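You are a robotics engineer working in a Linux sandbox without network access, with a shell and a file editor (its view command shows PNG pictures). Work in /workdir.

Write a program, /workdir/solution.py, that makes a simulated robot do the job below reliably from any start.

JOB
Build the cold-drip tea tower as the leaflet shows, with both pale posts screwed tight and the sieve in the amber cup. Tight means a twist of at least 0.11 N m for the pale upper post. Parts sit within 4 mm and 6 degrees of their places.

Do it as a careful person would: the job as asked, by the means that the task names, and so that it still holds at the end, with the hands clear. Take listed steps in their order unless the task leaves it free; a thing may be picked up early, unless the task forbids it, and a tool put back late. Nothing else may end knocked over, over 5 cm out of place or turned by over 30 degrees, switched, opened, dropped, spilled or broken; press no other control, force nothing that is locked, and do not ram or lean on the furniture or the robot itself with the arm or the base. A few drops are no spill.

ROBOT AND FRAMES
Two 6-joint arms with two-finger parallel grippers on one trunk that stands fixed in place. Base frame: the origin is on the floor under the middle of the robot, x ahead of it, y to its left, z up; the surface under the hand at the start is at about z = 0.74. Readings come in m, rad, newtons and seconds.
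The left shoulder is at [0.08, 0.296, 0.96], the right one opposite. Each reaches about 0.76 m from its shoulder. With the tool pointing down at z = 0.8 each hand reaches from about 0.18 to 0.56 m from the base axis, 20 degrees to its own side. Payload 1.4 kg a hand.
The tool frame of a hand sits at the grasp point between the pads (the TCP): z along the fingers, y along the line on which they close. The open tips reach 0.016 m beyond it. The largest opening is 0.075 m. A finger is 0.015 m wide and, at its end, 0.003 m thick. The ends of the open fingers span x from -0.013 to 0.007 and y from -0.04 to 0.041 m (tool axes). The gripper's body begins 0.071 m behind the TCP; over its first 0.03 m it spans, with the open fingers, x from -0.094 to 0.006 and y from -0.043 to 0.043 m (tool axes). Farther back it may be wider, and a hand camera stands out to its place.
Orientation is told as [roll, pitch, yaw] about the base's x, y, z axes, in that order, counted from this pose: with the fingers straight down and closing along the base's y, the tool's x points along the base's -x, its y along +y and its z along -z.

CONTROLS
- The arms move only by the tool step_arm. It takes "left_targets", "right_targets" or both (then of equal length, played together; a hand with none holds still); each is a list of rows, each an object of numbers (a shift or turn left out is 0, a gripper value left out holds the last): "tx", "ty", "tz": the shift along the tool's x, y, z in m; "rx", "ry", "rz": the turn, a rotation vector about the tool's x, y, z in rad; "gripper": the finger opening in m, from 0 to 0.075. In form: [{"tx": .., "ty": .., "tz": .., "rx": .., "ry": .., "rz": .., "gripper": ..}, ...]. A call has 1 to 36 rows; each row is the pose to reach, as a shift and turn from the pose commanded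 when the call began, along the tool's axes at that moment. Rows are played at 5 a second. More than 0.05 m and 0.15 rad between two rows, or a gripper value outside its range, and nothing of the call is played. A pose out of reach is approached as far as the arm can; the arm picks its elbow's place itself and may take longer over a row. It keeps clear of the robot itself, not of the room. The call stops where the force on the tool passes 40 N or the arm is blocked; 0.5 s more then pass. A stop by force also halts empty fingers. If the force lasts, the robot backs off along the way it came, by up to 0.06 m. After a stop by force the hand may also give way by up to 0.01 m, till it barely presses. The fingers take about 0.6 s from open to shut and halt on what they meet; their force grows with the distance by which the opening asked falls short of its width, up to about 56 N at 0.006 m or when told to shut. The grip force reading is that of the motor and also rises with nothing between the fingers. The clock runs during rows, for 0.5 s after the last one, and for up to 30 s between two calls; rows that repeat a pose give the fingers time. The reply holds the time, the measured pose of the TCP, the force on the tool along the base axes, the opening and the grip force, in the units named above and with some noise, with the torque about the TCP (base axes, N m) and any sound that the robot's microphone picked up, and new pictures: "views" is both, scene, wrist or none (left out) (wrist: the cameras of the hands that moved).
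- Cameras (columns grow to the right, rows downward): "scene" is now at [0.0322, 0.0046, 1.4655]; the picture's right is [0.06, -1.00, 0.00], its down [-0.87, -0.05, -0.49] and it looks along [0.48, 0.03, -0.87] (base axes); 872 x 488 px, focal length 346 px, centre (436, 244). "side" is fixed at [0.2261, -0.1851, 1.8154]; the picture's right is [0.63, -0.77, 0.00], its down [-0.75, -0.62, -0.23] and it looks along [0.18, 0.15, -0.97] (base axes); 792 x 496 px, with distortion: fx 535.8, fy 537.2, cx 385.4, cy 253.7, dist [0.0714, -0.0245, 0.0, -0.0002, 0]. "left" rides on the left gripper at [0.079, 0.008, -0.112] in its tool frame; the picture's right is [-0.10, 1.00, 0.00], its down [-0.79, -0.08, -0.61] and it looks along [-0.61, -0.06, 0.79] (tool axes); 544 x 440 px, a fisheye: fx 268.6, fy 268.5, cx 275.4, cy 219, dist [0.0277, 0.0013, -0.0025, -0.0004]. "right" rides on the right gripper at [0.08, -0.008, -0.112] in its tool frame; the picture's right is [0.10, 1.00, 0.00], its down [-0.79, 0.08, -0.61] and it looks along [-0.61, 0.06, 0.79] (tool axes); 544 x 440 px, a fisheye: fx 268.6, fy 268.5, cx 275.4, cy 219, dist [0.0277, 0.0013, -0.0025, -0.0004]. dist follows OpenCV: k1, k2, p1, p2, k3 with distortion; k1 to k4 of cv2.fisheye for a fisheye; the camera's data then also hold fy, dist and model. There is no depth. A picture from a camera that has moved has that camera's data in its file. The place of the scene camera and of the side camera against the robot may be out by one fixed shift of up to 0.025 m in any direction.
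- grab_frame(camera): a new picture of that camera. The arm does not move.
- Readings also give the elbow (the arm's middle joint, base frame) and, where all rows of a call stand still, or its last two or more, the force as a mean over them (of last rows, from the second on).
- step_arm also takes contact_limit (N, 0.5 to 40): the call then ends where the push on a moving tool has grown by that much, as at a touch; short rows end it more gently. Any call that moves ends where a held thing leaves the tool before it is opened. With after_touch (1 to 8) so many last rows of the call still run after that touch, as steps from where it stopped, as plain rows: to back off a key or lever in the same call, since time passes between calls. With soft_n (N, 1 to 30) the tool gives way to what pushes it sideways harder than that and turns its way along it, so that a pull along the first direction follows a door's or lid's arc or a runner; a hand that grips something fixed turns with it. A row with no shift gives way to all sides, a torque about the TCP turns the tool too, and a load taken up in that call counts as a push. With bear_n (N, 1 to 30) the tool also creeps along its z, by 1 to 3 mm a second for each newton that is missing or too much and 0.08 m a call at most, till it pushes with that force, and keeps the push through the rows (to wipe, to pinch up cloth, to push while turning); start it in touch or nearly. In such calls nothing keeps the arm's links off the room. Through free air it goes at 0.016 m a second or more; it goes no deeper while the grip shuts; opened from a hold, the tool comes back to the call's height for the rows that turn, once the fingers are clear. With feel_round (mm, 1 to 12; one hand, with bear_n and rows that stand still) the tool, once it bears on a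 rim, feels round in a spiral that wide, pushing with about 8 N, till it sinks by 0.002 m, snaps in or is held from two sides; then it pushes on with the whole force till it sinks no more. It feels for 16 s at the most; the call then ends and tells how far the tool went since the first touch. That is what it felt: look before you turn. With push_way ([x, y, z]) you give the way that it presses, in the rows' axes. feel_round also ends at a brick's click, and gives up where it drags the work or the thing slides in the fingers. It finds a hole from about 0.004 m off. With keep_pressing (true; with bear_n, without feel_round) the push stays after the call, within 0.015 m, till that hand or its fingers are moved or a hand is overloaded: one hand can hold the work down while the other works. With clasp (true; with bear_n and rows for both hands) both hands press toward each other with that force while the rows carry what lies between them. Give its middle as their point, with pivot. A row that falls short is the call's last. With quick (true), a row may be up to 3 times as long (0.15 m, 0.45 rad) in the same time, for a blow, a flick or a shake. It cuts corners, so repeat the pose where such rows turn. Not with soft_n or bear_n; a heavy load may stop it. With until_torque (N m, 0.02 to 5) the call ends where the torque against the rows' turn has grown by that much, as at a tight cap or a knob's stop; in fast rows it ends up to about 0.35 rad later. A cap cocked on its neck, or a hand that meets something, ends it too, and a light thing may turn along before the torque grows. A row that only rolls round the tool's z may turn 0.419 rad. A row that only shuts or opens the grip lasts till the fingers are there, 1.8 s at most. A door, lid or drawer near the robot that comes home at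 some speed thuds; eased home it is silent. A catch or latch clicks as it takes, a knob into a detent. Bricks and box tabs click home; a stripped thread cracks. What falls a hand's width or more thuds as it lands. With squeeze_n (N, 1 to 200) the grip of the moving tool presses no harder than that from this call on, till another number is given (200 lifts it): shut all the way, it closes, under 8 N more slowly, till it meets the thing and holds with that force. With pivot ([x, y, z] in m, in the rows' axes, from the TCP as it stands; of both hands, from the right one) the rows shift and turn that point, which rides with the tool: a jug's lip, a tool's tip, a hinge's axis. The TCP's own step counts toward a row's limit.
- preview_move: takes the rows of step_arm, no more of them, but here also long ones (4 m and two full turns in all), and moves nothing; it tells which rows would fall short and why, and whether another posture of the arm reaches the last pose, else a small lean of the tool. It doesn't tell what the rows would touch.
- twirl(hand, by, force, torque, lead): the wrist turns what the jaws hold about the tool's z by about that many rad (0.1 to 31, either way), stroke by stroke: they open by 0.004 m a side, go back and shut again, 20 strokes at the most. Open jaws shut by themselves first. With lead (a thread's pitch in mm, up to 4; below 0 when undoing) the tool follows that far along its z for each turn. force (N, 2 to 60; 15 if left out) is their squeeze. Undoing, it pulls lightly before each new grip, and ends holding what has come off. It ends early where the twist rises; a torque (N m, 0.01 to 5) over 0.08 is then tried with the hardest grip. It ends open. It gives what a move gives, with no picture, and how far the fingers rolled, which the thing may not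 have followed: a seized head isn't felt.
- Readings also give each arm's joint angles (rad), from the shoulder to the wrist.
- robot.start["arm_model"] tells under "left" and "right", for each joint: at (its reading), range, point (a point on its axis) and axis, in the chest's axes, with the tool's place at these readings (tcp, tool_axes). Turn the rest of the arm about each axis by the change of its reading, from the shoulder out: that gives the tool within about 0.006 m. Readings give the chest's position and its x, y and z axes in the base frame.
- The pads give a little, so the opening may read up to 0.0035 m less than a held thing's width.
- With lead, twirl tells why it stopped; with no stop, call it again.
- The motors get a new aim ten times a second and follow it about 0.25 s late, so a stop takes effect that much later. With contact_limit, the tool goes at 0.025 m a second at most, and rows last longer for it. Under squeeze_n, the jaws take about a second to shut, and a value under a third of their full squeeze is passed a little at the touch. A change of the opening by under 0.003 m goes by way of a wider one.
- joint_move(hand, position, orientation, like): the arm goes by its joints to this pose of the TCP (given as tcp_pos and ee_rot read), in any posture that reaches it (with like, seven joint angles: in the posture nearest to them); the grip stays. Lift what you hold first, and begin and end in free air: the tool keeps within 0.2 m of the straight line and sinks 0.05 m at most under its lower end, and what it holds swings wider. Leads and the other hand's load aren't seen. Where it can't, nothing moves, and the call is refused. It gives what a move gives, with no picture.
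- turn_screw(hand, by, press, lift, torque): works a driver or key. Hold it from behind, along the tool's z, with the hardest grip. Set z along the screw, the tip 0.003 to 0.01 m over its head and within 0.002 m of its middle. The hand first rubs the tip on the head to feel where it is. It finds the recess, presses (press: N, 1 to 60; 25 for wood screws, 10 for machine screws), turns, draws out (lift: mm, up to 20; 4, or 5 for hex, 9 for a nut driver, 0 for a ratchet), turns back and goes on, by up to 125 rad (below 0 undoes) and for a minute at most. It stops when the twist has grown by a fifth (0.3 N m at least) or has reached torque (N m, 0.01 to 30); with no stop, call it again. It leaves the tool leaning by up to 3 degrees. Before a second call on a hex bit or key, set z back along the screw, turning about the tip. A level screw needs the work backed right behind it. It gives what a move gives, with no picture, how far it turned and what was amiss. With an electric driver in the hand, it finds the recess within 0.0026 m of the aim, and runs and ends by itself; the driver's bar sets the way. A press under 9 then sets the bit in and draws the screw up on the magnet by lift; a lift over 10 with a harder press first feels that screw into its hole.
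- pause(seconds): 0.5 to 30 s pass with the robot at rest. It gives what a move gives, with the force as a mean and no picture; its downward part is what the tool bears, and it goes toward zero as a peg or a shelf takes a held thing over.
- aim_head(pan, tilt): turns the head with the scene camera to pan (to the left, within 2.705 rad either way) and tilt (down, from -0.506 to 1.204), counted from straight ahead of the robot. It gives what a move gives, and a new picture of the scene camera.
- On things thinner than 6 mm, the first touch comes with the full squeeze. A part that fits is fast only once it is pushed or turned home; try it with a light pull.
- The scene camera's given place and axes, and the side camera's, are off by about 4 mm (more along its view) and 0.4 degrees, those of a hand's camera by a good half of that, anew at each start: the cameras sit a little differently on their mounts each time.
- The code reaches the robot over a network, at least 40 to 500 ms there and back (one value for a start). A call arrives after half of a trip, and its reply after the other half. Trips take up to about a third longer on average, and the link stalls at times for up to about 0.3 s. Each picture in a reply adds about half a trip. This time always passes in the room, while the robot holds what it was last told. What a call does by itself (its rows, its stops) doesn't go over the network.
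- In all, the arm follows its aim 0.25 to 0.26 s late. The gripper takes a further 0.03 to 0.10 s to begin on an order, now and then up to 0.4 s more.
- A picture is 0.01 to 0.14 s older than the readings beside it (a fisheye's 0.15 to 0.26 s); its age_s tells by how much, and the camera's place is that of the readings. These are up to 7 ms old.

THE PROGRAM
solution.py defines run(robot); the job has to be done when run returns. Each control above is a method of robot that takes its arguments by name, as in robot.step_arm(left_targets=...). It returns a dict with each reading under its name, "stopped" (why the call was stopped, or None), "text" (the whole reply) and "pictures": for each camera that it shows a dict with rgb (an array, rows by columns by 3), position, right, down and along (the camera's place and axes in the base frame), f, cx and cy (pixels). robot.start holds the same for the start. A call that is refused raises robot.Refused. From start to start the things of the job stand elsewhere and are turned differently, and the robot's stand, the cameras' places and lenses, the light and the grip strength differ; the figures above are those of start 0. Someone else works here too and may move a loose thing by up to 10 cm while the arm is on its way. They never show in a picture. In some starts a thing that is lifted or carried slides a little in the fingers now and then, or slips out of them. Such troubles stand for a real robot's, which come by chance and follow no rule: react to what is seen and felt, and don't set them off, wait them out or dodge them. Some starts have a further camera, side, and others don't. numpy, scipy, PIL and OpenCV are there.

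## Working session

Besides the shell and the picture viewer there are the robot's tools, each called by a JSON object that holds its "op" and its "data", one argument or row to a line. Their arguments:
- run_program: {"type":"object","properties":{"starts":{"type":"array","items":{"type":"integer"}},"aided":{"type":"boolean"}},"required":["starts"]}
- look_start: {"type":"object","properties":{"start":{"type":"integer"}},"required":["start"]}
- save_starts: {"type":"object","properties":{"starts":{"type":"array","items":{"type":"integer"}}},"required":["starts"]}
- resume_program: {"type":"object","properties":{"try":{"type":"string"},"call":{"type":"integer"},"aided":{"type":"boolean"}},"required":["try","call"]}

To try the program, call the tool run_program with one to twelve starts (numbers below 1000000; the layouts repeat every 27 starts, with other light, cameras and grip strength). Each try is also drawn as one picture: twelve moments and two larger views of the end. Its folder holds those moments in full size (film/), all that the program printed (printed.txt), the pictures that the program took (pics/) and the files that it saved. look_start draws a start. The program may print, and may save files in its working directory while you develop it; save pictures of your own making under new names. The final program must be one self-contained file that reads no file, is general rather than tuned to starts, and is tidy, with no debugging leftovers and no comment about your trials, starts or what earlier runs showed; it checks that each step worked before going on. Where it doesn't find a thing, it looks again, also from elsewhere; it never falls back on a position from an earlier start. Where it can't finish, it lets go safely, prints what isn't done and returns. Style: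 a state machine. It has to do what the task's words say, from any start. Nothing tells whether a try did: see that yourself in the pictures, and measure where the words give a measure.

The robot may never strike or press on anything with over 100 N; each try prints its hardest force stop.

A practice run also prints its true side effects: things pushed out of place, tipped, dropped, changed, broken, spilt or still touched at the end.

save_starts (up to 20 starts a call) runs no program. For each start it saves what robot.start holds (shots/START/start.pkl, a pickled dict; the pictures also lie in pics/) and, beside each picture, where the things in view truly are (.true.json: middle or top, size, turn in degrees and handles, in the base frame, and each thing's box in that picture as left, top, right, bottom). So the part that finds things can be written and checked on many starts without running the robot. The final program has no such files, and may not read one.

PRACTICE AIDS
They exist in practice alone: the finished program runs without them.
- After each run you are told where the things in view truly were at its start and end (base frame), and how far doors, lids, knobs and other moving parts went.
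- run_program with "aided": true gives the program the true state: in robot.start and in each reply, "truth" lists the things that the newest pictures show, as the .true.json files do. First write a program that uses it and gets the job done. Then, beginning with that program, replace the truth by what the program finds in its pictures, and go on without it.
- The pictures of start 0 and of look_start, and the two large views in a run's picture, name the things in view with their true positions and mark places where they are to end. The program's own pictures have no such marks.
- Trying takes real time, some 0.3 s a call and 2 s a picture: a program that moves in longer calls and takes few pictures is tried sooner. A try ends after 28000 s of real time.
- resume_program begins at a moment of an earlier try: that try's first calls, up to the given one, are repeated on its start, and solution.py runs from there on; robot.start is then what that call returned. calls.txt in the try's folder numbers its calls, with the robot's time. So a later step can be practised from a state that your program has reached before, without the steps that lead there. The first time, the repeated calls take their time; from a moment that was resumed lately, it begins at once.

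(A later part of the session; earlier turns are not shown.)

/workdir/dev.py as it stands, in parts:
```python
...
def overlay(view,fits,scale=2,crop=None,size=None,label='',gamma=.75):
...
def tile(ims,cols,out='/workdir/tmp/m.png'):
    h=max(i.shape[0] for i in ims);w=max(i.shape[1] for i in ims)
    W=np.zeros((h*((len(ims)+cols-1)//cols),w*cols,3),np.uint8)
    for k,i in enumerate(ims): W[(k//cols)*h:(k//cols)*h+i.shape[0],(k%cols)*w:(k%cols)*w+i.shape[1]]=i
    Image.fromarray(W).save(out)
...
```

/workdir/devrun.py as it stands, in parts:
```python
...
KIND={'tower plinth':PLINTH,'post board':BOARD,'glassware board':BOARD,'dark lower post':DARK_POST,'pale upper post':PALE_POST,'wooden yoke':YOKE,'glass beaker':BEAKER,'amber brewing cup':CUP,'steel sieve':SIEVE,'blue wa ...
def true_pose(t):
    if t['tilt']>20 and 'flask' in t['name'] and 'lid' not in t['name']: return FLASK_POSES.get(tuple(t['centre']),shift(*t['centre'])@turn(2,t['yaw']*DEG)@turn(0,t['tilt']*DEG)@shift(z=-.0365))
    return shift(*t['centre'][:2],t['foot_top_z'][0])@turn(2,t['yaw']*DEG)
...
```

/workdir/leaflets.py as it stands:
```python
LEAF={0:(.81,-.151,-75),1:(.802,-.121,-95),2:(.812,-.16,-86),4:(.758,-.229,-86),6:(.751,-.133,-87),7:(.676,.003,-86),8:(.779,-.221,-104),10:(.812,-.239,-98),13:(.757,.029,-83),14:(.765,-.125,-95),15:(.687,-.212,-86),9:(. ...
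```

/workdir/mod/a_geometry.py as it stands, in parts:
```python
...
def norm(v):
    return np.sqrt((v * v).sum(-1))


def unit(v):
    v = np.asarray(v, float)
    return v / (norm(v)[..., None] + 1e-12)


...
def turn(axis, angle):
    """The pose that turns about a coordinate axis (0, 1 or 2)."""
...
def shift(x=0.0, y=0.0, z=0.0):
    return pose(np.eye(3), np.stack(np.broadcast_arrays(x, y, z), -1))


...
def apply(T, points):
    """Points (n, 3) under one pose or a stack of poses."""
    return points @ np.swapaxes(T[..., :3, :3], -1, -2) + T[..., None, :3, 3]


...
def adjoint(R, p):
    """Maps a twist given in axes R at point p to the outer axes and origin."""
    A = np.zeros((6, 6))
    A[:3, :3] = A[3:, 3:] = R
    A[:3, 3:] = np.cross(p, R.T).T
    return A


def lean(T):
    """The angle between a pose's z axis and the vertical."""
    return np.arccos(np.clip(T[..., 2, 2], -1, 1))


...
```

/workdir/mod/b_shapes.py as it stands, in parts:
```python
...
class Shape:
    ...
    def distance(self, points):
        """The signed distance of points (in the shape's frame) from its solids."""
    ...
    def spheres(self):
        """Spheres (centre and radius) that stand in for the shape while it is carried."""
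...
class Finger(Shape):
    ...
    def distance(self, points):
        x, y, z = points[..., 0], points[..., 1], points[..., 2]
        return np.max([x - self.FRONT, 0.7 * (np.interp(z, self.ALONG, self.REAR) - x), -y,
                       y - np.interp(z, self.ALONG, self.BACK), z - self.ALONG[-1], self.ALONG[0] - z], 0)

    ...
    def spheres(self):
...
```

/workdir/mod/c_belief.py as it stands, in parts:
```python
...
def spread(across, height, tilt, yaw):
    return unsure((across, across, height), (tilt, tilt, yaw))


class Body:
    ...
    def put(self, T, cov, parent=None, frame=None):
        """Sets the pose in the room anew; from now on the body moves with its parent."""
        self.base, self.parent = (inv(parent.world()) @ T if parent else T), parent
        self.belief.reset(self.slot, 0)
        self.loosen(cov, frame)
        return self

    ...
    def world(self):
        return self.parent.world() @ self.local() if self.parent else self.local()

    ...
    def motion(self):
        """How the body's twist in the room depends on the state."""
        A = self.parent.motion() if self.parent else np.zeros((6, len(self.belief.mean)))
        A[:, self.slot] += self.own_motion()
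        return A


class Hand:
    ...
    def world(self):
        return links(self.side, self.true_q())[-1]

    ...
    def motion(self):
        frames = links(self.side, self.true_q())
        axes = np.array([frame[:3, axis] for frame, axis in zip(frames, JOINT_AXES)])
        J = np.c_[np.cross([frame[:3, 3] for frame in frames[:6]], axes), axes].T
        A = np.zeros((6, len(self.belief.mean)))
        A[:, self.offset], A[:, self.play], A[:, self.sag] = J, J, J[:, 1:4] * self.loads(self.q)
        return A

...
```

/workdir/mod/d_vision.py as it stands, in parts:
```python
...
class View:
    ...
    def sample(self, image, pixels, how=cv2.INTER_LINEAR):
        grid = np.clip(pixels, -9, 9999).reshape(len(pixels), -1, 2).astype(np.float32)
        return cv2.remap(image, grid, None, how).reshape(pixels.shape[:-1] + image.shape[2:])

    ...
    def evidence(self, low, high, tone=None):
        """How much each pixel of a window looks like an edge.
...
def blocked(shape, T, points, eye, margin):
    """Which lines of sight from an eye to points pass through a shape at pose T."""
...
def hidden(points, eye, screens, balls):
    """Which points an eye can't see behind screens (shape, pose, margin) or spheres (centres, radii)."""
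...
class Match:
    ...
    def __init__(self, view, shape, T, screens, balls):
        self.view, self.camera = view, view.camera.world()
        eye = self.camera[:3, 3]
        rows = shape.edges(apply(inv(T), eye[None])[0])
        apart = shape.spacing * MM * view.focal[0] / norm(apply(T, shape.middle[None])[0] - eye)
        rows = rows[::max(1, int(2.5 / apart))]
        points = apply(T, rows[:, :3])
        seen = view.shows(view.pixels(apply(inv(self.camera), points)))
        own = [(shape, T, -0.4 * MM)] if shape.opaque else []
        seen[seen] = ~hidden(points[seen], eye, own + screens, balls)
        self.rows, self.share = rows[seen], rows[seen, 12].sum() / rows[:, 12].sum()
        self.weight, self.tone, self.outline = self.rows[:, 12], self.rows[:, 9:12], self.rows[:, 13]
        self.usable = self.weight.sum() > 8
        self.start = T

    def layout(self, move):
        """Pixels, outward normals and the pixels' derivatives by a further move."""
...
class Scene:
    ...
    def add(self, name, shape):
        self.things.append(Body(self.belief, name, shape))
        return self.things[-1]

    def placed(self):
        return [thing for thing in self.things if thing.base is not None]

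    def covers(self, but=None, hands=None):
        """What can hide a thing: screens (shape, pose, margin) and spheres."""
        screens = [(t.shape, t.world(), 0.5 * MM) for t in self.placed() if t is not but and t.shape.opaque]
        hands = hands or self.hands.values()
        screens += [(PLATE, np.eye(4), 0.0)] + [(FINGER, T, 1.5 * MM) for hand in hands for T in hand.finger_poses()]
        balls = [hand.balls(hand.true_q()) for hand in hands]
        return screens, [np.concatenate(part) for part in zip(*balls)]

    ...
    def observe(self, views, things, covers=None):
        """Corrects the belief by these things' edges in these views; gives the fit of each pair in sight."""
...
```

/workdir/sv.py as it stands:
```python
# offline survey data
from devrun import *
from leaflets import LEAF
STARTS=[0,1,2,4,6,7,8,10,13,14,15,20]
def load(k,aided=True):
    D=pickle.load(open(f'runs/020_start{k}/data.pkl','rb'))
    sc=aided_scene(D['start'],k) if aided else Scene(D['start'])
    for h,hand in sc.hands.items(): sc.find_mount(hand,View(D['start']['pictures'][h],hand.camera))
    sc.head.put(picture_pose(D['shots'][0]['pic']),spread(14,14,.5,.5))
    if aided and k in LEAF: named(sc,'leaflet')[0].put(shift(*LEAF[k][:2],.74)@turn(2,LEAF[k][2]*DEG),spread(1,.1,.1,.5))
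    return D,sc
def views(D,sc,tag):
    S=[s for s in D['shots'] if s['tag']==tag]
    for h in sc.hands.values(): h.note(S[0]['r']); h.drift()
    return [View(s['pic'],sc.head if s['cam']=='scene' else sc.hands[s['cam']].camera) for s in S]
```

View /workdir/tmp/m.png

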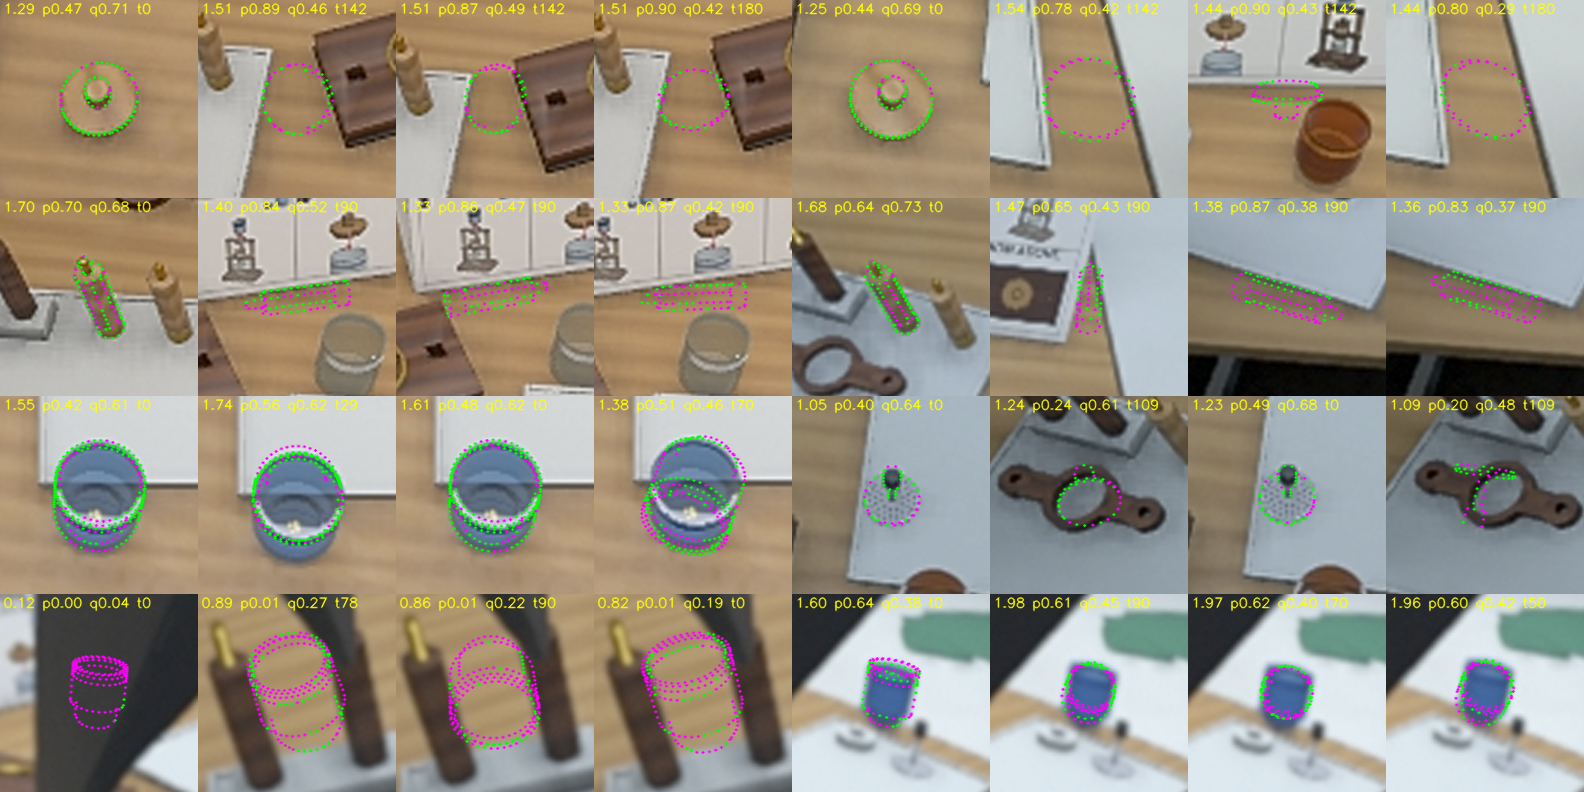

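```bash
cd /workdir; cat > mod/d_search.py <<'E'
from d_vision import *

# ---------------------------------------------------------------- finding things anywhere on the table

GROUND = np.stack(np.meshgrid(np.arange(0.1, 0.95, 0.003), np.arange(-0.62, 0.85, 0.003), TABLE), -1)[:, :, 0]
FIXTURES = (BOARD, RACK, STAND)


@functools.cache
def templates(shape):
    """A shape's edge points (point, tangent, outward way) by the azimuth and elevation of the eye."""
    table = np.zeros((1 if len(shape.tilts) > 1 else 18, 15, 48, 9), np.float32)
    for i, j in np.ndindex(table.shape[:2]):
        eye = shape.middle + (turn(2, i * 20 * DEG) @ turn(1, (j + 0.5) * 12 * DEG))[:3, 2] * 0.6
        rows = shape.edges(eye)
        if shape.opaque:
            rows = rows[~blocked(shape, np.eye(4), rows[:, :3], eye, -0.4 * MM)]
        weights = np.cumsum(rows[:, 12])
        table[i, j] = rows[np.searchsorted(weights, (np.arange(48) + 0.5) / 48 * weights[-1]), :9]
    table[..., 6:] = unit(table[..., 6:])
    return table


def hull(shape):
    return np.vstack([shape.curves[:, :3], np.zeros(3)])


def resting(shape, seeds):
    """Poses on the table from rows of the middle's x and y, the yaw and the index of a tilt."""
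    leaning = turn(0, shape.tilts) @ shift(*-shape.middle)
    heights, k = -apply(leaning, hull(shape))[..., 2].min(1), seeds[:, 3].astype(int)
    return shift(seeds[:, 0], seeds[:, 1], TABLE + heights[k]) @ turn(2, seeds[:, 2]) @ leaning[k]


def middle(shape, T):
    return apply(T, shape.middle[None])[..., 0, :]


class Search:
    """Looks through one view for shapes at rest on the table, by their colours and their edges."""

    def __init__(self, scene, view):
        self.scene, self.view = scene, view
        self.all_edges = np.minimum(view.evidence((0, 0), view.valid.shape[::-1]), 0.33) * view.valid
        logs = np.log(view.image + 6)
        colour = np.dstack([logs.mean(2), logs[..., 0] - logs[..., 1], logs[..., 2] - logs[..., 1]])
        below = view.sample(colour, self.project(GROUND[::3, ::3])).reshape(-1, 3)
        wood = below[(below[:, 0] > 3.6) & (below[:, 1] > 0.05) & (below[:, 1] - below[:, 2] > 0.3)]
        self.colour = colour - (np.median(wood, 0) if len(wood) > 100 else colour.mean((0, 1)))
        self.likeness = functools.cache(self.likeness)

    def project(self, points):
        return self.view.pixels(apply(inv(self.view.camera.world()), points))

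    def likeness(self, name):
        """How much each pixel looks like a named colour."""
        mean, tolerance = np.reshape(np.float32(COLOURS[name]), (2, 3))
        return cv2.GaussianBlur(np.exp(-0.5 * norm((self.colour - mean) / tolerance) ** 2), (0, 0), 1) * self.view.valid

    def unexplained(self):
        """The edge maps without the edges of the things that are known."""
        mask, eye = np.ones_like(self.view.valid), self.view.camera.world()[None, :3, 3]
        for thing in self.scene.placed():
            if len(thing.shape.curves):
                T = thing.world()
                rows = thing.shape.edges(apply(inv(T), eye)[0])
                half = rows[:, None, 3:6] * np.array([[-0.6], [0.6]]) * thing.shape.spacing * MM
                ends = np.clip(self.project(apply(T, rows[:, None, :3] + half)), -99, 999)
                cv2.polylines(mask, list(np.round(ends).astype(np.int32)), False, 0, 4)
        return self.all_edges * mask

    def sights(self, shape, edges):
        """Lines of sight to busy spots that have a shape's colour and aren't taken by a known thing."""
        busy = cv2.GaussianBlur(np.maximum(edges.max(0) - 0.12, 0), (0, 0), 4) + 0.003
        weight = self.view.sample(self.likeness(shape.marks[0][0]) * busy, self.project(GROUND)).ravel() + 1e-12
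        points = GROUND.reshape(-1, 3)[RANDOM.choice(len(weight), 5000, p=weight / weight.sum(dtype=float))]
        screens, balls = self.scene.covers()
        screens = [s for s in screens if s[0] not in FIXTURES or s[0] is shape]
        screens += [(t.shape, t.world(), 3 * MM) for t in self.scene.placed() if t.shape.marks and not t.shape.opaque]
        eye = self.view.camera.world()[:3, 3]
        return points[~hidden(points, eye, screens, balls)] - eye

    def painted(self, shape, T):
        """How well the marks of a shape at these poses have their colours, from 0 to 1."""
        C = np.float32(inv(self.view.camera.world()) @ T)
        shown = [self.view.sample(self.likeness(colour), self.view.pixels(apply(C, np.float32(points))))
                 for colour, points in shape.marks]
        return np.mean([np.minimum(2.5 * likeness, 1).mean(1) for likeness in shown], 0)

    def score(self, shape, T, edges):
        view, table, camera = self.view, templates(shape), self.view.camera.world()
        eye = unit(apply(inv(T), camera[None, :3, 3])[:, 0] - shape.middle)
        azimuth, elevation = np.arctan2(eye[:, 1], eye[:, 0]), np.arccos(eye[:, 2])
        C = np.float32(inv(camera) @ (T @ turn(2, azimuth) if len(table) == 1 else T))
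        rows = table[np.round(azimuth / (20 * DEG)).astype(int) % len(table), (elevation / (12.01 * DEG)).astype(int)]
        points = apply(C, rows[..., :3])
        pixels = view.pixels(points)
        along, out = (view.pixels(points + 1e-3 * rows[..., k:k + 3] @ np.swapaxes(C[:, :3, :3], 1, 2)) - pixels
                      for k in (3, 6))
        layer = np.round(np.arctan2(along[..., 0], -along[..., 1]) / (np.pi / 8)).astype(int) % 8
        at = np.clip(np.round(pixels), 0, np.array(view.valid.shape[::-1]) - 1).astype(int)
        around = view.sample(self.likeness(shape.marks[-1][0]), pixels + 4 * unit(out)).mean(1)
        return 5 * edges[layer, at[..., 1], at[..., 0]].mean(1) + self.painted(shape, T) - 0.3 * around

    def candidates(self, shape, fallen, count=12000):
        """The two likeliest poses of a shape, standing or fallen over."""
        edges, eye = self.unexplained(), self.view.camera.world()[:3, 3]
        rays = self.sights(shape, edges)
        if not len(rays) or fallen >= len(shape.tilts):
            return []
        rays, marks = RANDOM.choice(rays, count), RANDOM.choice(shape.marks[0][1], count)
        tilts = RANDOM.integers(1, len(shape.tilts), count) if fallen else np.zeros(count)
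        seeds = np.c_[np.zeros((count, 2)), RANDOM.uniform(-np.pi, np.pi, count), tilts]
        marks = apply(resting(shape, seeds), marks[:, None])[:, 0]
        seeds[:, :2] = (eye + rays * (marks[:, 2:] - eye[2]) / rays[:, 2:] - marks)[:, :2]
        rough = self.painted(shape, resting(shape, seeds)) + RANDOM.uniform(0, 0.5, count)
        seeds = seeds[np.argsort(-rough)[:count // 2]]
        cell = np.array([0.012, 0.012, 0.4 if fallen or len(shape.tilts) == 1 else 99, 1])
        for step in np.array([6, 4, 2.5, 1.6, 1, 0]) * MM * (1 + shape.radius / 0.2):
            seeds = seeds[np.argsort(-self.score(shape, resting(shape, seeds), edges))]
            firsts = np.unique(np.round(seeds / cell), axis=0, return_index=True)[1]
            seeds = seeds[np.sort(firsts)[:int(20 + 12 * step / MM)]]
            copies = np.repeat(seeds, 14 if step else 0, 0)
            seeds = np.vstack([seeds, copies + RANDOM.normal(size=copies.shape) * step * [1, 1, 1 / shape.radius, 0]])
        poses = resting(shape, seeds)
        other = (norm(seeds[:, :2] - seeds[0, :2]) > 0.02) | (poses[:, :3, 2] @ poses[0, :3, 2] < 0.8)
        return [poses[0], *poses[other][:1]]


def settle(scene, shape, T, camera):
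    """Slides a pose along the line of sight onto what lies under it; gives it with its covariance."""
    sight = middle(shape, T) - camera.world()[:3, 3]
    raised = shift(*8 * MM * sight / sight[2]) @ T
    points = apply(raised, hull(shape))
    under = [t for t in scene.placed() if t.shape in (*FIXTURES, PLINTH)]

    def over(height):
        foot = points[points[:, 2] < TABLE + 0.019] * [1, 1, 0] + (TABLE + height) * UP
        return np.any([t.shape.distance(apply(inv(t.world()), foot)) < 2 * MM for t in under] + [foot[:, 0] < 0], 0)

    if shape in (PLINTH, BOARD, LEAFLET):
        cov = spread(4, 0.3, 0.1, 2)
    else:
        level = not over(12 * MM).any() and over(4 * MM).mean() in (0, 1) and lean(T) < 0.1
        T = raised if over(4 * MM).mean() > 0.5 else T
        cov = spread(3, 0.5, 0.3, 3) if level else spread(4, 4, 3 if lean(T) < 0.1 else 7, 6)
    A = adjoint(np.eye(3), -T[:3, 3]) @ camera.motion()
    cov[:2, :2] += 2 * (A @ scene.belief.cov @ A.T)[:2, :2]
    return T, cov


def merit(searches, thing, fits):
    """How well the views bear out a thing's pose; near views and those that show much of it count more."""
    T, values, weights = thing.world(), [0.0], [0.02]
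    for search in searches:
        if (thing, search.view) in fits:
            fit, view = fits[thing, search.view], search.view
            values.append(fit.quality + 0.3 * (search.painted(thing.shape, T[None])[0] - 1))
            weights.append((fit.share * view.focal[0] * MM / norm(middle(thing.shape, T) - view.camera.world()[:3, 3])) ** 2)
    return np.average(values, weights=weights) - 0.05 * (lean(T) > 0.3)


def crowded(scene, thing):
    """Whether a thing would stick deep into another."""
    points = apply(thing.world(), thing.shape.spheres[:, :3])
    others = [t for t in scene.placed() if t is not thing and t.shape.marks and (t.shape is BOARD) == (thing.shape is BOARD)]
    return any((t.shape.distance(apply(inv(t.world()), points)) < 0).mean() > 0.15 for t in others)


FOUND, CONVINCING = 0.45, 0.62
TRACE = []


def find(scene, searches, thing):
    """Searches views for a thing, and puts it at the pose that they bear out best; gives that pose's merit."""
    belief, shape, views = scene.belief, thing.shape, [search.view for search in searches]
    before = belief.mean, belief.cov
    best = FOUND, before, None
    for search, fallen in itertools.product(searches, (False, True)):
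        if best[0] > CONVINCING and not fallen:
            break
        thing.base = thing.parent = None
        for T in search.candidates(shape, fallen):
            thing.base, belief.mean, belief.cov = None, before[0].copy(), before[1].copy()
            thing.put(*settle(scene, shape, T, search.view.camera))
            if not crowded(scene, thing):
                value = merit(searches, thing, scene.observe([search.view] + [v for v in views if v is not search.view], [thing]))
                TRACE.append((thing.name, search.view.camera.name, value, thing.world()))
                best = max(best, (value, (belief.mean, belief.cov), thing.base), key=lambda option: option[0])
        belief.mean, belief.cov = before
    value, (belief.mean, belief.cov), thing.base = best
    return value if thing.base is not None else 0.0
E
cat > an15.py <<'E'
from sv import *
from d_search import *
import d_search
ORDER=[PLINTH,BOARD,BOARD,LEAFLET,FLASK,CUP,YOKE,YOKE,DARK_POST,DARK_POST,PALE_POST,PALE_POST,BEAKER,SIEVE,LID]
def truth(k):
    L=[(KIND[t['name']],true_pose(t),t) for t in layout(k) if 'leaflet' not in t['name']]
    return L+([(LEAFLET,shift(*LEAF[k][:2],.74)@turn(2,LEAF[k][2]*DEG),dict(tilt=0))] if k in LEAF else [])
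def err(sh,T,L):
    return min([(norm(middle(sh,T)-middle(sh,U))*1e3,(lean(T)/DEG-t['tilt'])) for s,U,t in L if s is sh],default=(0,0))
for k in [STARTS[int(a)] for a in sys.argv[1:]]:
    t0=time.time(); D,sc=load(k,False); V=views(D,sc,0); S=[Search(sc,v) for v in V]; L=truth(k); line=''
    for sh in ORDER:
        TRACE.clear(); t=sc.add(sh.name,sh); m=find(sc,S,t)
        bad=[v for _,_,v,T in TRACE if err(sh,T,L)[0]>25 or abs(err(sh,T,L)[1])>25]
        e=err(sh,t.world(),L) if m else (0,0)
        line+=' %s%s %2.0f/%2.0f'%('!!' if not m or e[0]>15 or abs(e[1])>15 else '',sh.name[:3],m*100,max(bad,default=0)*100)
    print('%2d'%k,line,'t%.0f'%(time.time()-t0),'err',np.round(sorted(err(t.shape,t.world(),L)[0] for t in sc.placed())[-9::4]),flush=True)
E
export OMP_NUM_THREADS=1; python3 -W ignore an15.py 0 1 2 3 4 5 > tmp/a.txt & python3 -W ignore an15.py 6 7 8 9 10 11 > tmp/b.txt; wait; cat tmp/a.txt tmp/b.txt
```

```text
 8  pli 71/ 0 boa 79/ 0 boa 75/39 lea 78/45 blu 60/31 amb 60/30 yok 83/ 0 yok 84/ 0 dar 66/25 dar 65/24 pal 70/25 pal 73/44 bea 56/35 sie 83/26 lid 55/47 t41 err [ 8. 10. 12.]Traceback (most recent call last):
  File "/workdir/an15.py", line 13, in <module>
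    TRACE.clear(); t=sc.add(sh.name,sh); m=find(sc,S,t)
                                           ~~~~^^^^^^^^
  File "/workdir/mod/d_search.py", line 187, in find
    value = merit(searches, thing, scene.observe([search.view] + [v for v in views if v is not search.view], [thing]))
                                   ~~~~~~~~~~~~~^^^^^^^^^^^^^^^^^^^^^^^^^^^^^^^^^^^^^^^^^^^^^^^^^^^^^^^^^^^^^^^^^^^^^
  File "/workdir/mod/d_vision.py", line 242, in observe
    match = Match(view, thing.shape, T, *(covers or self.covers(thing)))
  File "/workdir/mod/d_vision.py", line 93, in __init__
    seen = view.shows(view.pixels(apply(inv(self.camera), points)))
  File "/workdir/mod/d_vision.py", line 32, in shows
    return self.sample(self.valid, pixels, cv2.INTER_NEAREST) > 0
           ~~~~~~~~~~~^^^^^^^^^^^^^^^^^^^^^^^^^^^^^^^^^^^^^^^
  File "/workdir/mod/d_vision.py", line 28, in sample
    grid = np.clip(pixels, -9, 9999).reshape(len(pixels), -1, 2).astype(np.float32)
           ~~~~~~~~~~~~~~~~~~~~~~~~~~~~~~~~~^^^^^^^^^^^^^^^^^^^^
ValueError: cannot reshape array of size 0 into shape (0,newaxis,2)
Traceback (most recent call last):
  File "/workdir/an15.py", line 13, in <module>
    TRACE.clear(); t=sc.add(sh.name,sh); m=find(sc,S,t)
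                                           ~~~~^^^^^^^^
  File "/workdir/mod/d_search.py", line 187, in find
    value = merit(searches, thing, scene.observe([search.view] + [v for v in views if v is not search.view], [thing]))
                                   ~~~~~~~~~~~~~^^^^^^^^^^^^^^^^^^^^^^^^^^^^^^^^^^^^^^^^^^^^^^^^^^^^^^^^^^^^^^^^^^^^^
  File "/workdir/mod/d_vision.py", line 242, in observe
    match = Match(view, thing.shape, T, *(covers or self.covers(thing)))
  File "/workdir/mod/d_vision.py", line 93, in __init__
    seen = view.shows(view.pixels(apply(inv(self.camera), points)))
  File "/workdir/mod/d_vision.py", line 32, in shows
    return self.sample(self.valid, pixels, cv2.INTER_NEAREST) > 0
           ~~~~~~~~~~~^^^^^^^^^^^^^^^^^^^^^^^^^^^^^^^^^^^^^^^
  File "/workdir/mod/d_vision.py", line 28, in sample
    grid = np.clip(pixels, -9, 9999).reshape(len(pixels), -1, 2).astype(np.float32)
           ~~~~~~~~~~~~~~~~~~~~~~~~~~~~~~~~~^^^^^^^^^^^^^^^^^^^^
ValueError: cannot reshape array of size 0 into shape (0,newaxis,2)
```

```bash
cd /workdir; python3 - <<'E'
p='mod/d_vision.py'; s=open(p).read()
s=s.replace('''        grid = np.clip(pixels, -9, 9999).reshape(len(pixels), -1, 2).astype(np.float32)
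        return cv2.remap(image, grid, None, how).reshape(pixels.shape[:-1] + image.shape[2:])
''','''        if not pixels.size:
            return np.zeros(pixels.shape[:-1] + image.shape[2:])
        grid = np.clip(pixels, -9, 9999).reshape(len(pixels), -1, 2).astype(np.float32)
        return cv2.remap(image, grid, None, how).reshape(pixels.shape[:-1] + image.shape[2:])
''').replace("rows[seen, 12].sum() / rows[:, 12].sum()","rows[seen, 12].sum() / (rows[:, 12].sum() + 1e-9)")
open(p,'w').write(s)
E
export OMP_NUM_THREADS=1; python3 -W ignore an15.py 0 1 2 3 4 5 > tmp/a.txt & python3 -W ignore an15.py 6 7 8 9 10 11 > tmp/b.txt; wait; cat tmp/a.txt tmp/b.txt
```

```text
 0  pli 72/ 0 boa 79/ 0 !!boa 75/39 lea 80/25 blu 62/17 amb 63/27 yok 75/ 0 yok 68/ 0 dar 65/29 dar 64/36 pal 70/30 pal 65/31 bea 64/43 sie 74/30 lid 55/52 t31 err [ 8. 10. 11.]
 1  pli 71/ 0 boa 82/ 0 boa 77/ 0 lea 69/38 blu 61/36 amb 65/42 yok 80/ 0 yok 78/ 0 dar 66/12 dar 60/39 pal 68/26 pal 67/38 bea 56/35 sie 67/30 lid 50/43 t17 err [6. 7. 8.]
 2  pli 70/ 0 boa 85/ 0 boa 72/22 lea 75/40 blu 59/31 amb 63/34 yok 78/ 0 yok 75/ 0 dar 66/25 dar 67/31 pal 69/30 pal 68/27 bea 67/44 sie 78/40 lid 50/47 t14 err [3. 3. 5.]
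 4  pli 74/ 0 boa 89/ 0 boa 76/40 lea 74/39 blu 57/31 amb 64/37 yok 83/ 0 yok 78/ 0 dar 66/27 dar 68/30 pal 72/14 pal 70/32 bea 63/31 sie 81/43 lid 59/52 t18 err [5. 5. 7.]
 6  pli 74/ 0 !!boa 89/ 0 boa 75/32 lea 70/38 blu 66/34 amb 65/26 yok 82/ 0 yok 75/ 0 dar 68/15 dar 70/25 pal 75/54 pal 70/30 bea 65/28 sie 81/28 lid 68/63 t11 err [4. 5. 7.]
 7  pli 74/ 0 boa 85/ 0 boa 70/38 lea 76/ 0 blu 63/31 amb 58/30 yok 76/ 0 yok 69/ 0 dar 73/10 dar 68/ 5 pal 71/37 pal 70/38 bea 60/37 !!sie 74/-6 !!lid 58/53 t18 err [14. 15. 17.]
 8  pli 71/ 0 boa 79/ 0 boa 75/39 lea 78/45 blu 60/31 amb 60/30 yok 83/ 0 yok 84/ 0 dar 66/25 dar 65/24 pal 70/25 pal 73/44 bea 56/35 sie 83/26 lid 55/47 t39 err [ 8. 10. 12.]
10  pli 69/ 0 boa 69/ 0 boa 64/34 lea 61/ 3 !!blu  0/39 !!amb 53/36 yok 79/ 0 yok 53/ 0 dar 67/21 dar 64/43 pal 69/53 pal 57/40 bea 46/37 sie 52/43 !!lid  0/39 t24 err [11. 12. 12.]
13  pli 77/ 0 boa 86/ 0 boa 79/29 lea 78/38 blu 64/30 amb 62/32 yok 78/ 0 yok 75/ 0 dar 72/15 dar 69/28 pal 69/37 pal 71/34 bea 67/34 sie 76/23 lid 64/53 t12 err [6. 7. 7.]
14  pli 74/ 0 !!boa 90/ 0 boa 72/32 !!lea 77/22 !!blu 62/33 amb 62/43 yok 85/ 0 yok 74/ 0 dar 67/15 dar 71/15 pal 71/42 pal 74/42 bea 73/36 sie 80/31 !!lid  0/42 t15 err [ 6.  9. 14.]
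15  pli 77/ 0 boa 91/ 0 boa 78/30 lea 78/43 blu 58/37 amb 68/38 yok 85/ 0 yok 75/11 dar 71/22 dar 70/31 pal 70/32 pal 67/32 bea 59/17 sie 82/28 lid 60/30 t17 err [3. 4. 6.]
20  pli 74/ 0 boa 80/ 0 boa 67/32 lea 78/ 0 blu 68/35 amb 69/28 yok 79/ 0 yok 77/ 0 dar 72/37 dar 70/45 pal 74/17 pal 69/27 bea 66/30 sie 78/35 lid 65/56 t12 err [3. 4. 6.]
```

```bash
cd /workdir; cat > an16.py <<'E'
from sv import *
from d_search import *
exec(open('an15.py').read().split('for k in [STARTS')[0])
ims=[]
for k in map(int,sys.argv[1:]):
    D,sc=load(k,False); V=views(D,sc,0); S=[Search(sc,v) for v in V]; L=truth(k)
    for sh in ORDER:
        TRACE.clear(); t=sc.add(sh.name,sh); m=find(sc,S,t)
        if m<.55: print(k,sh.name,[(c[0],round(v*100),int(err(sh,T,L)[0]),int(err(sh,T,L)[1])) for _,c,v,T in TRACE])
    f=sc.observe(V,sc.placed())
    for v in V:
        im=overlay(v,[x for (t,w),x in f.items() if w is v],1.5,label=' '.join('%s%d'%(t.name[:2],x.quality*100) for (t,w),x in f.items() if w is v)); ims.append(im[170:600,100:730] if v.fisheye else im[130:560,400:1030])
tile(ims,3)
E
OMP_NUM_THREADS=1 python3 -W ignore an16.py 10 14
```

```text
10 blue flask [('s', 24, 21, -50), ('s', 21, 33, -50), ('s', 40, 12, 39), ('s', 38, 17, -6), ('l', 22, 36, -50), ('l', 10, 475, -50), ('l', 29, 23, 18), ('l', 22, 24, 32), ('r', 32, 13, -50), ('r', 35, 19, -50), ('r', 34, 27, 28), ('r', 36, 28, -4)]
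10 amber cup [('s', 28, 14, 1), ('s', 23, 12, 0), ('s', 22, 16, 71), ('s', 23, 14, 105), ('l', 29, 16, 0), ('l', 27, 10, 0), ('l', 24, 12, 78), ('l', 20, 28, 90), ('r', 53, 16, 2), ('r', 53, 16, 2), ('r', 36, 10, 90), ('r', 32, 21, 90)]
10 yoke [('s', 53, 8, 0), ('l', 28, 13, 0), ('r', 35, 15, 0)]
10 beaker [('s', 46, 7, 0), ('s', 43, 7, 0), ('s', 34, 7, 92), ('s', 27, 7, 90), ('l', 47, 7, 0), ('l', 23, 20, 0), ('l', 6, 22, 92), ('l', 19, 10, 87), ('r', 44, 13, 0), ('r', 31, 72, 0), ('r', 33, 13, 93), ('r', 37, 13, 85)]
10 sieve [('s', 32, 7, 0), ('s', 5, 790, 0), ('s', 14, 10, 109), ('s', -13, 1115, 109), ('l', 19, 16, 0), ('l', 13, 306, 0), ('l', 39, 292, 108), ('l', 32, 277, 108), ('r', 53, 11, 0), ('r', 23, 223, 0), ('r', 14, 318, 109), ('r', 23, 262, 108)]
10 lid [('s', 35, 5, 0), ('s', 38, 490, 0), ('s', 30, 11, 138), ('s', 18, 247, 142), ('l', 36, 9, 0), ('l', 33, 3, 0), ('l', 28, 548, 144), ('l', 32, 527, 142), ('r', 45, 8, 0), ('r', 10, 185, 0), ('r', -1, 169, 180), ('r', 9, 626, 135)]Traceback (most recent call last):
  File "/workdir/an16.py", line 12, in <module>
    im=overlay(v,[x for (t,w),x in f.items() if w is v],1.5,label=' '.join('%s%d'%(t.name[:2],x.quality*100) for (t,w),x in f.items() if w is v)); ims.append(im[170:600,100:730] if v.fisheye else im[130:560,400:1030])
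                                                                                                                                                                                     ^^^^^^^^^
ValueError: The truth value of an array with more than one element is ambiguous. Use a.any() or a.all()
```

View /workdir/tmp/m.png

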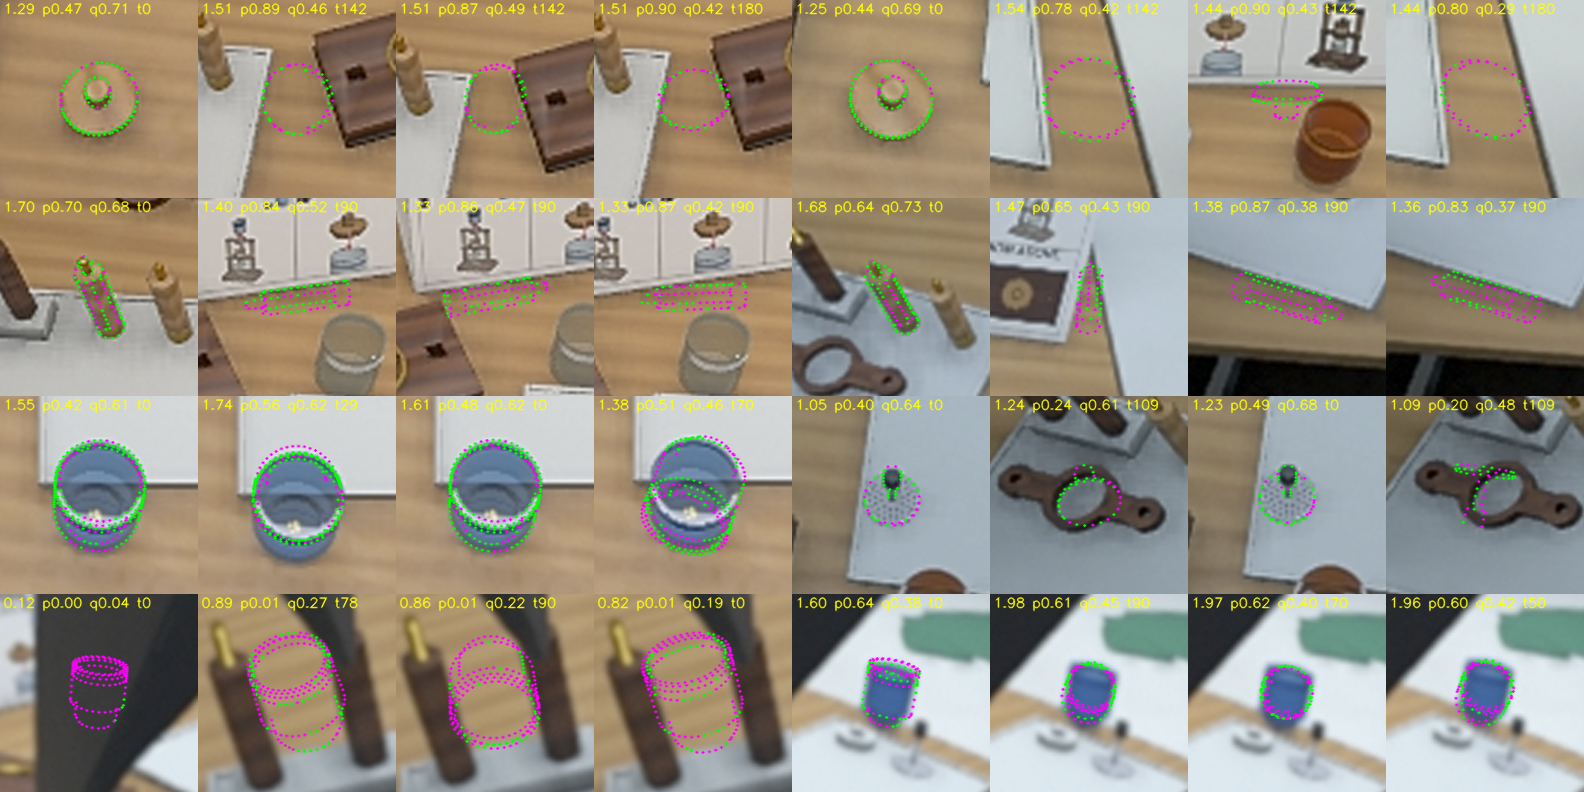

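```bash
cd /workdir; cat >> mod/d_search.py <<'E'


def align(scene, view):
    """Brings a hand's view in line with the known things, starting from whichever of them leads to the best fit."""
    belief, things = scene.belief, scene.placed()
    before, options = (belief.mean, belief.cov), []
    for first in things:
        if first.shape in (PLINTH, BOARD, YOKE):
            belief.mean, belief.cov = before
            fits = scene.observe([view], sorted(things, key=lambda t: norm(t.world()[:3, 3] - first.world()[:3, 3])))
            options.append((sum((fit.quality - 0.4) * len(fit.found) for fit in fits.values()), belief.mean, belief.cov))
    _, belief.mean, belief.cov = max(options + [(0, *before)], key=lambda option: option[0])
E
python3 - <<'E'
s=open('/workdir/an15.py').read()
s=s.replace("ORDER=[PLINTH,BOARD,BOARD,LEAFLET,FLASK,CUP,YOKE,YOKE,DARK_POST,DARK_POST,","ORDER=[PLINTH,BOARD,BOARD,LEAFLET,YOKE,YOKE,DARK_POST,DARK_POST,FLASK,CUP,")
s=s.replace("""    for sh in ORDER:
        TRACE.clear(); t=sc.add(sh.name,sh); m=find(sc,S,t)""","""    for n,sh in enumerate(ORDER):
        if n==8: align(sc,V[1]); align(sc,V[2])
        TRACE.clear(); t=sc.add(sh.name,sh); m=find(sc,S if n>=8 else S[:1],t)""").replace("e[0]>15","e[0]>20")
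open('/workdir/an15.py','w').write(s)
s=open('/workdir/an16.py').read()
s=s.replace("""    for sh in ORDER:
        TRACE.clear(); t=sc.add(sh.name,sh); m=find(sc,S,t)""","""    for n,sh in enumerate(ORDER):
        if n==8: align(sc,V[1]); align(sc,V[2])
        TRACE.clear(); t=sc.add(sh.name,sh); m=find(sc,S if n>=8 else S[:1],t)""").replace("if v.fisheye else","if v.fisheye is not None else")
open('/workdir/an16.py','w').write(s)
E
export OMP_NUM_THREADS=1; python3 -W ignore an15.py 0 1 2 3 4 5 > tmp/a.txt & python3 -W ignore an15.py 6 7 8 9 10 11 > tmp/b.txt; wait; cat tmp/a.txt tmp/b.txt;  python3 -W ignore an16.py 10 14
```

```text
 0  pli 76/ 0 boa 77/ 0 boa 76/44 lea 82/ 0 yok 80/ 0 yok 77/ 0 dar 69/59 dar 67/60 blu 62/43 amb 63/24 pal 67/37 pal 63/37 bea 65/44 sie 74/30 lid 56/51 t35 err [5. 6. 7.]
 1  !!pli 73/ 0 boa 77/ 0 !!boa 68/68 lea 71/ 0 yok 77/ 0 yok 67/ 0 dar 59/52 dar 58/52 blu 62/36 amb 65/42 pal 66/18 pal 69/39 bea 60/35 sie 58/37 lid 54/43 t19 err [10. 11. 12.]
 2  pli 79/ 0 boa 81/ 0 boa 77/31 lea 79/79 yok 81/ 0 yok 79/ 0 dar 69/58 dar 68/55 blu 49/31 amb 62/40 pal 67/29 pal 70/33 bea 67/44 sie 77/40 lid 50/43 t15 err [5. 6. 9.]
 4  !!pli 78/ 0 !!boa 88/88 !!boa 80/43 !!lea 78/78 !!yok 82/ 0 !!yok 79/ 0 !!dar 69/69 !!dar 66/66 blu 57/32 amb 65/26 pal 70/18 pal 69/28 bea 63/32 sie 81/42 lid 60/52 t15 err [13. 13. 14.]
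 6  pli 74/ 0 boa 83/ 0 boa 73/37 lea 77/ 0 yok 76/ 0 yok 70/ 0 dar 67/56 dar 66/54 blu 65/27 amb 65/27 pal 70/54 pal 77/44 bea 65/29 sie 79/29 lid 68/41 t12 err [ 3.  6. 10.]
 7  pli 73/ 0 !!boa 83/59 !!boa 65/65 lea 78/ 0 !!yok 70/70 !!yok 66/ 0 !!dar 66/66 !!dar 63/63 blu 63/38 amb 46/32 pal 73/38 pal 71/33 bea 68/36 sie 62/-2 lid 50/41 t17 err [1. 2. 3.]
 8  pli 74/ 0 boa 80/ 0 boa 78/37 lea 78/ 0 yok 78/ 0 yok 78/ 0 dar 69/59 dar 65/55 blu 62/20 amb 63/26 pal 69/40 pal 70/41 bea 59/34 sie 84/23 lid 58/46 t37 err [4. 7. 9.]
10  pli 74/ 0 !!boa 84/ 0 !!boa 77/40 !!lea 80/ 0 yok 81/ 0 yok 79/ 0 dar 68/58 dar 69/58 !!blu  0/42 amb 64/21 pal 67/41 pal 74/42 bea 71/40 sie 70/27 lid 60/50 t15 err [ 8.  9. 11.]
13  !!pli 78/ 0 !!boa 83/75 !!boa 75/75 !!lea 82/82 !!yok 81/81 !!yok  0/42 !!dar 65/65 !!dar 67/67 blu 64/39 amb 61/32 pal 70/30 pal 71/42 bea 66/37 sie 81/37 lid 66/36 t13 err [15. 16. 20.]
14  pli 75/ 0 boa 77/ 0 boa 73/38 lea 77/ 0 yok 76/ 0 yok 68/ 0 dar 65/60 dar 60/50 blu 66/26 amb 62/47 pal 70/23 pal 74/45 bea 73/36 sie 81/49 !!lid  0/42 t14 err [10. 14. 18.]
15  pli 80/ 0 boa 87/ 0 boa 80/47 lea 83/ 0 yok 84/ 0 yok 59/ 0 dar 70/59 dar 69/57 blu 57/44 amb 68/35 pal 65/24 pal 72/42 bea 59/21 sie 82/28 lid 60/36 t18 err [ 6.  8. 10.]
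20  pli 76/ 0 boa 78/ 0 boa 69/39 lea 80/ 0 yok 79/ 0 yok 79/ 0 dar 68/58 dar 69/58 blu 66/35 amb 68/28 pal 73/45 pal 74/12 bea 65/31 sie 79/35 lid 64/53 t12 err [ 7.  9. 10.]
10 blue flask [('s', 27, 18, -50), ('s', 25, 31, -50), ('s', 42, 9, 39), ('s', 33, 3, -17), ('l', 28, 25, -50), ('l', 19, 45, -50), ('l', 29, 15, 18), ('l', 21, 10, 31), ('r', 39, 8, -50), ('r', 32, 18, -50), ('r', 12, 52, 10), ('r', 36, 15, -21)]
14 lid [('s', 20, 403, -5), ('s', 32, 316, -5), ('s', 21, 399, 137), ('s', 10, 398, 137), ('l', 34, 639, -5), ('l', 44, 326, 131), ('l', 39, 305, 130), ('r', 19, 401, -5), ('r', 28, 282, -5), ('r', 31, 673, 131), ('r', 43, 640, 132)]
```

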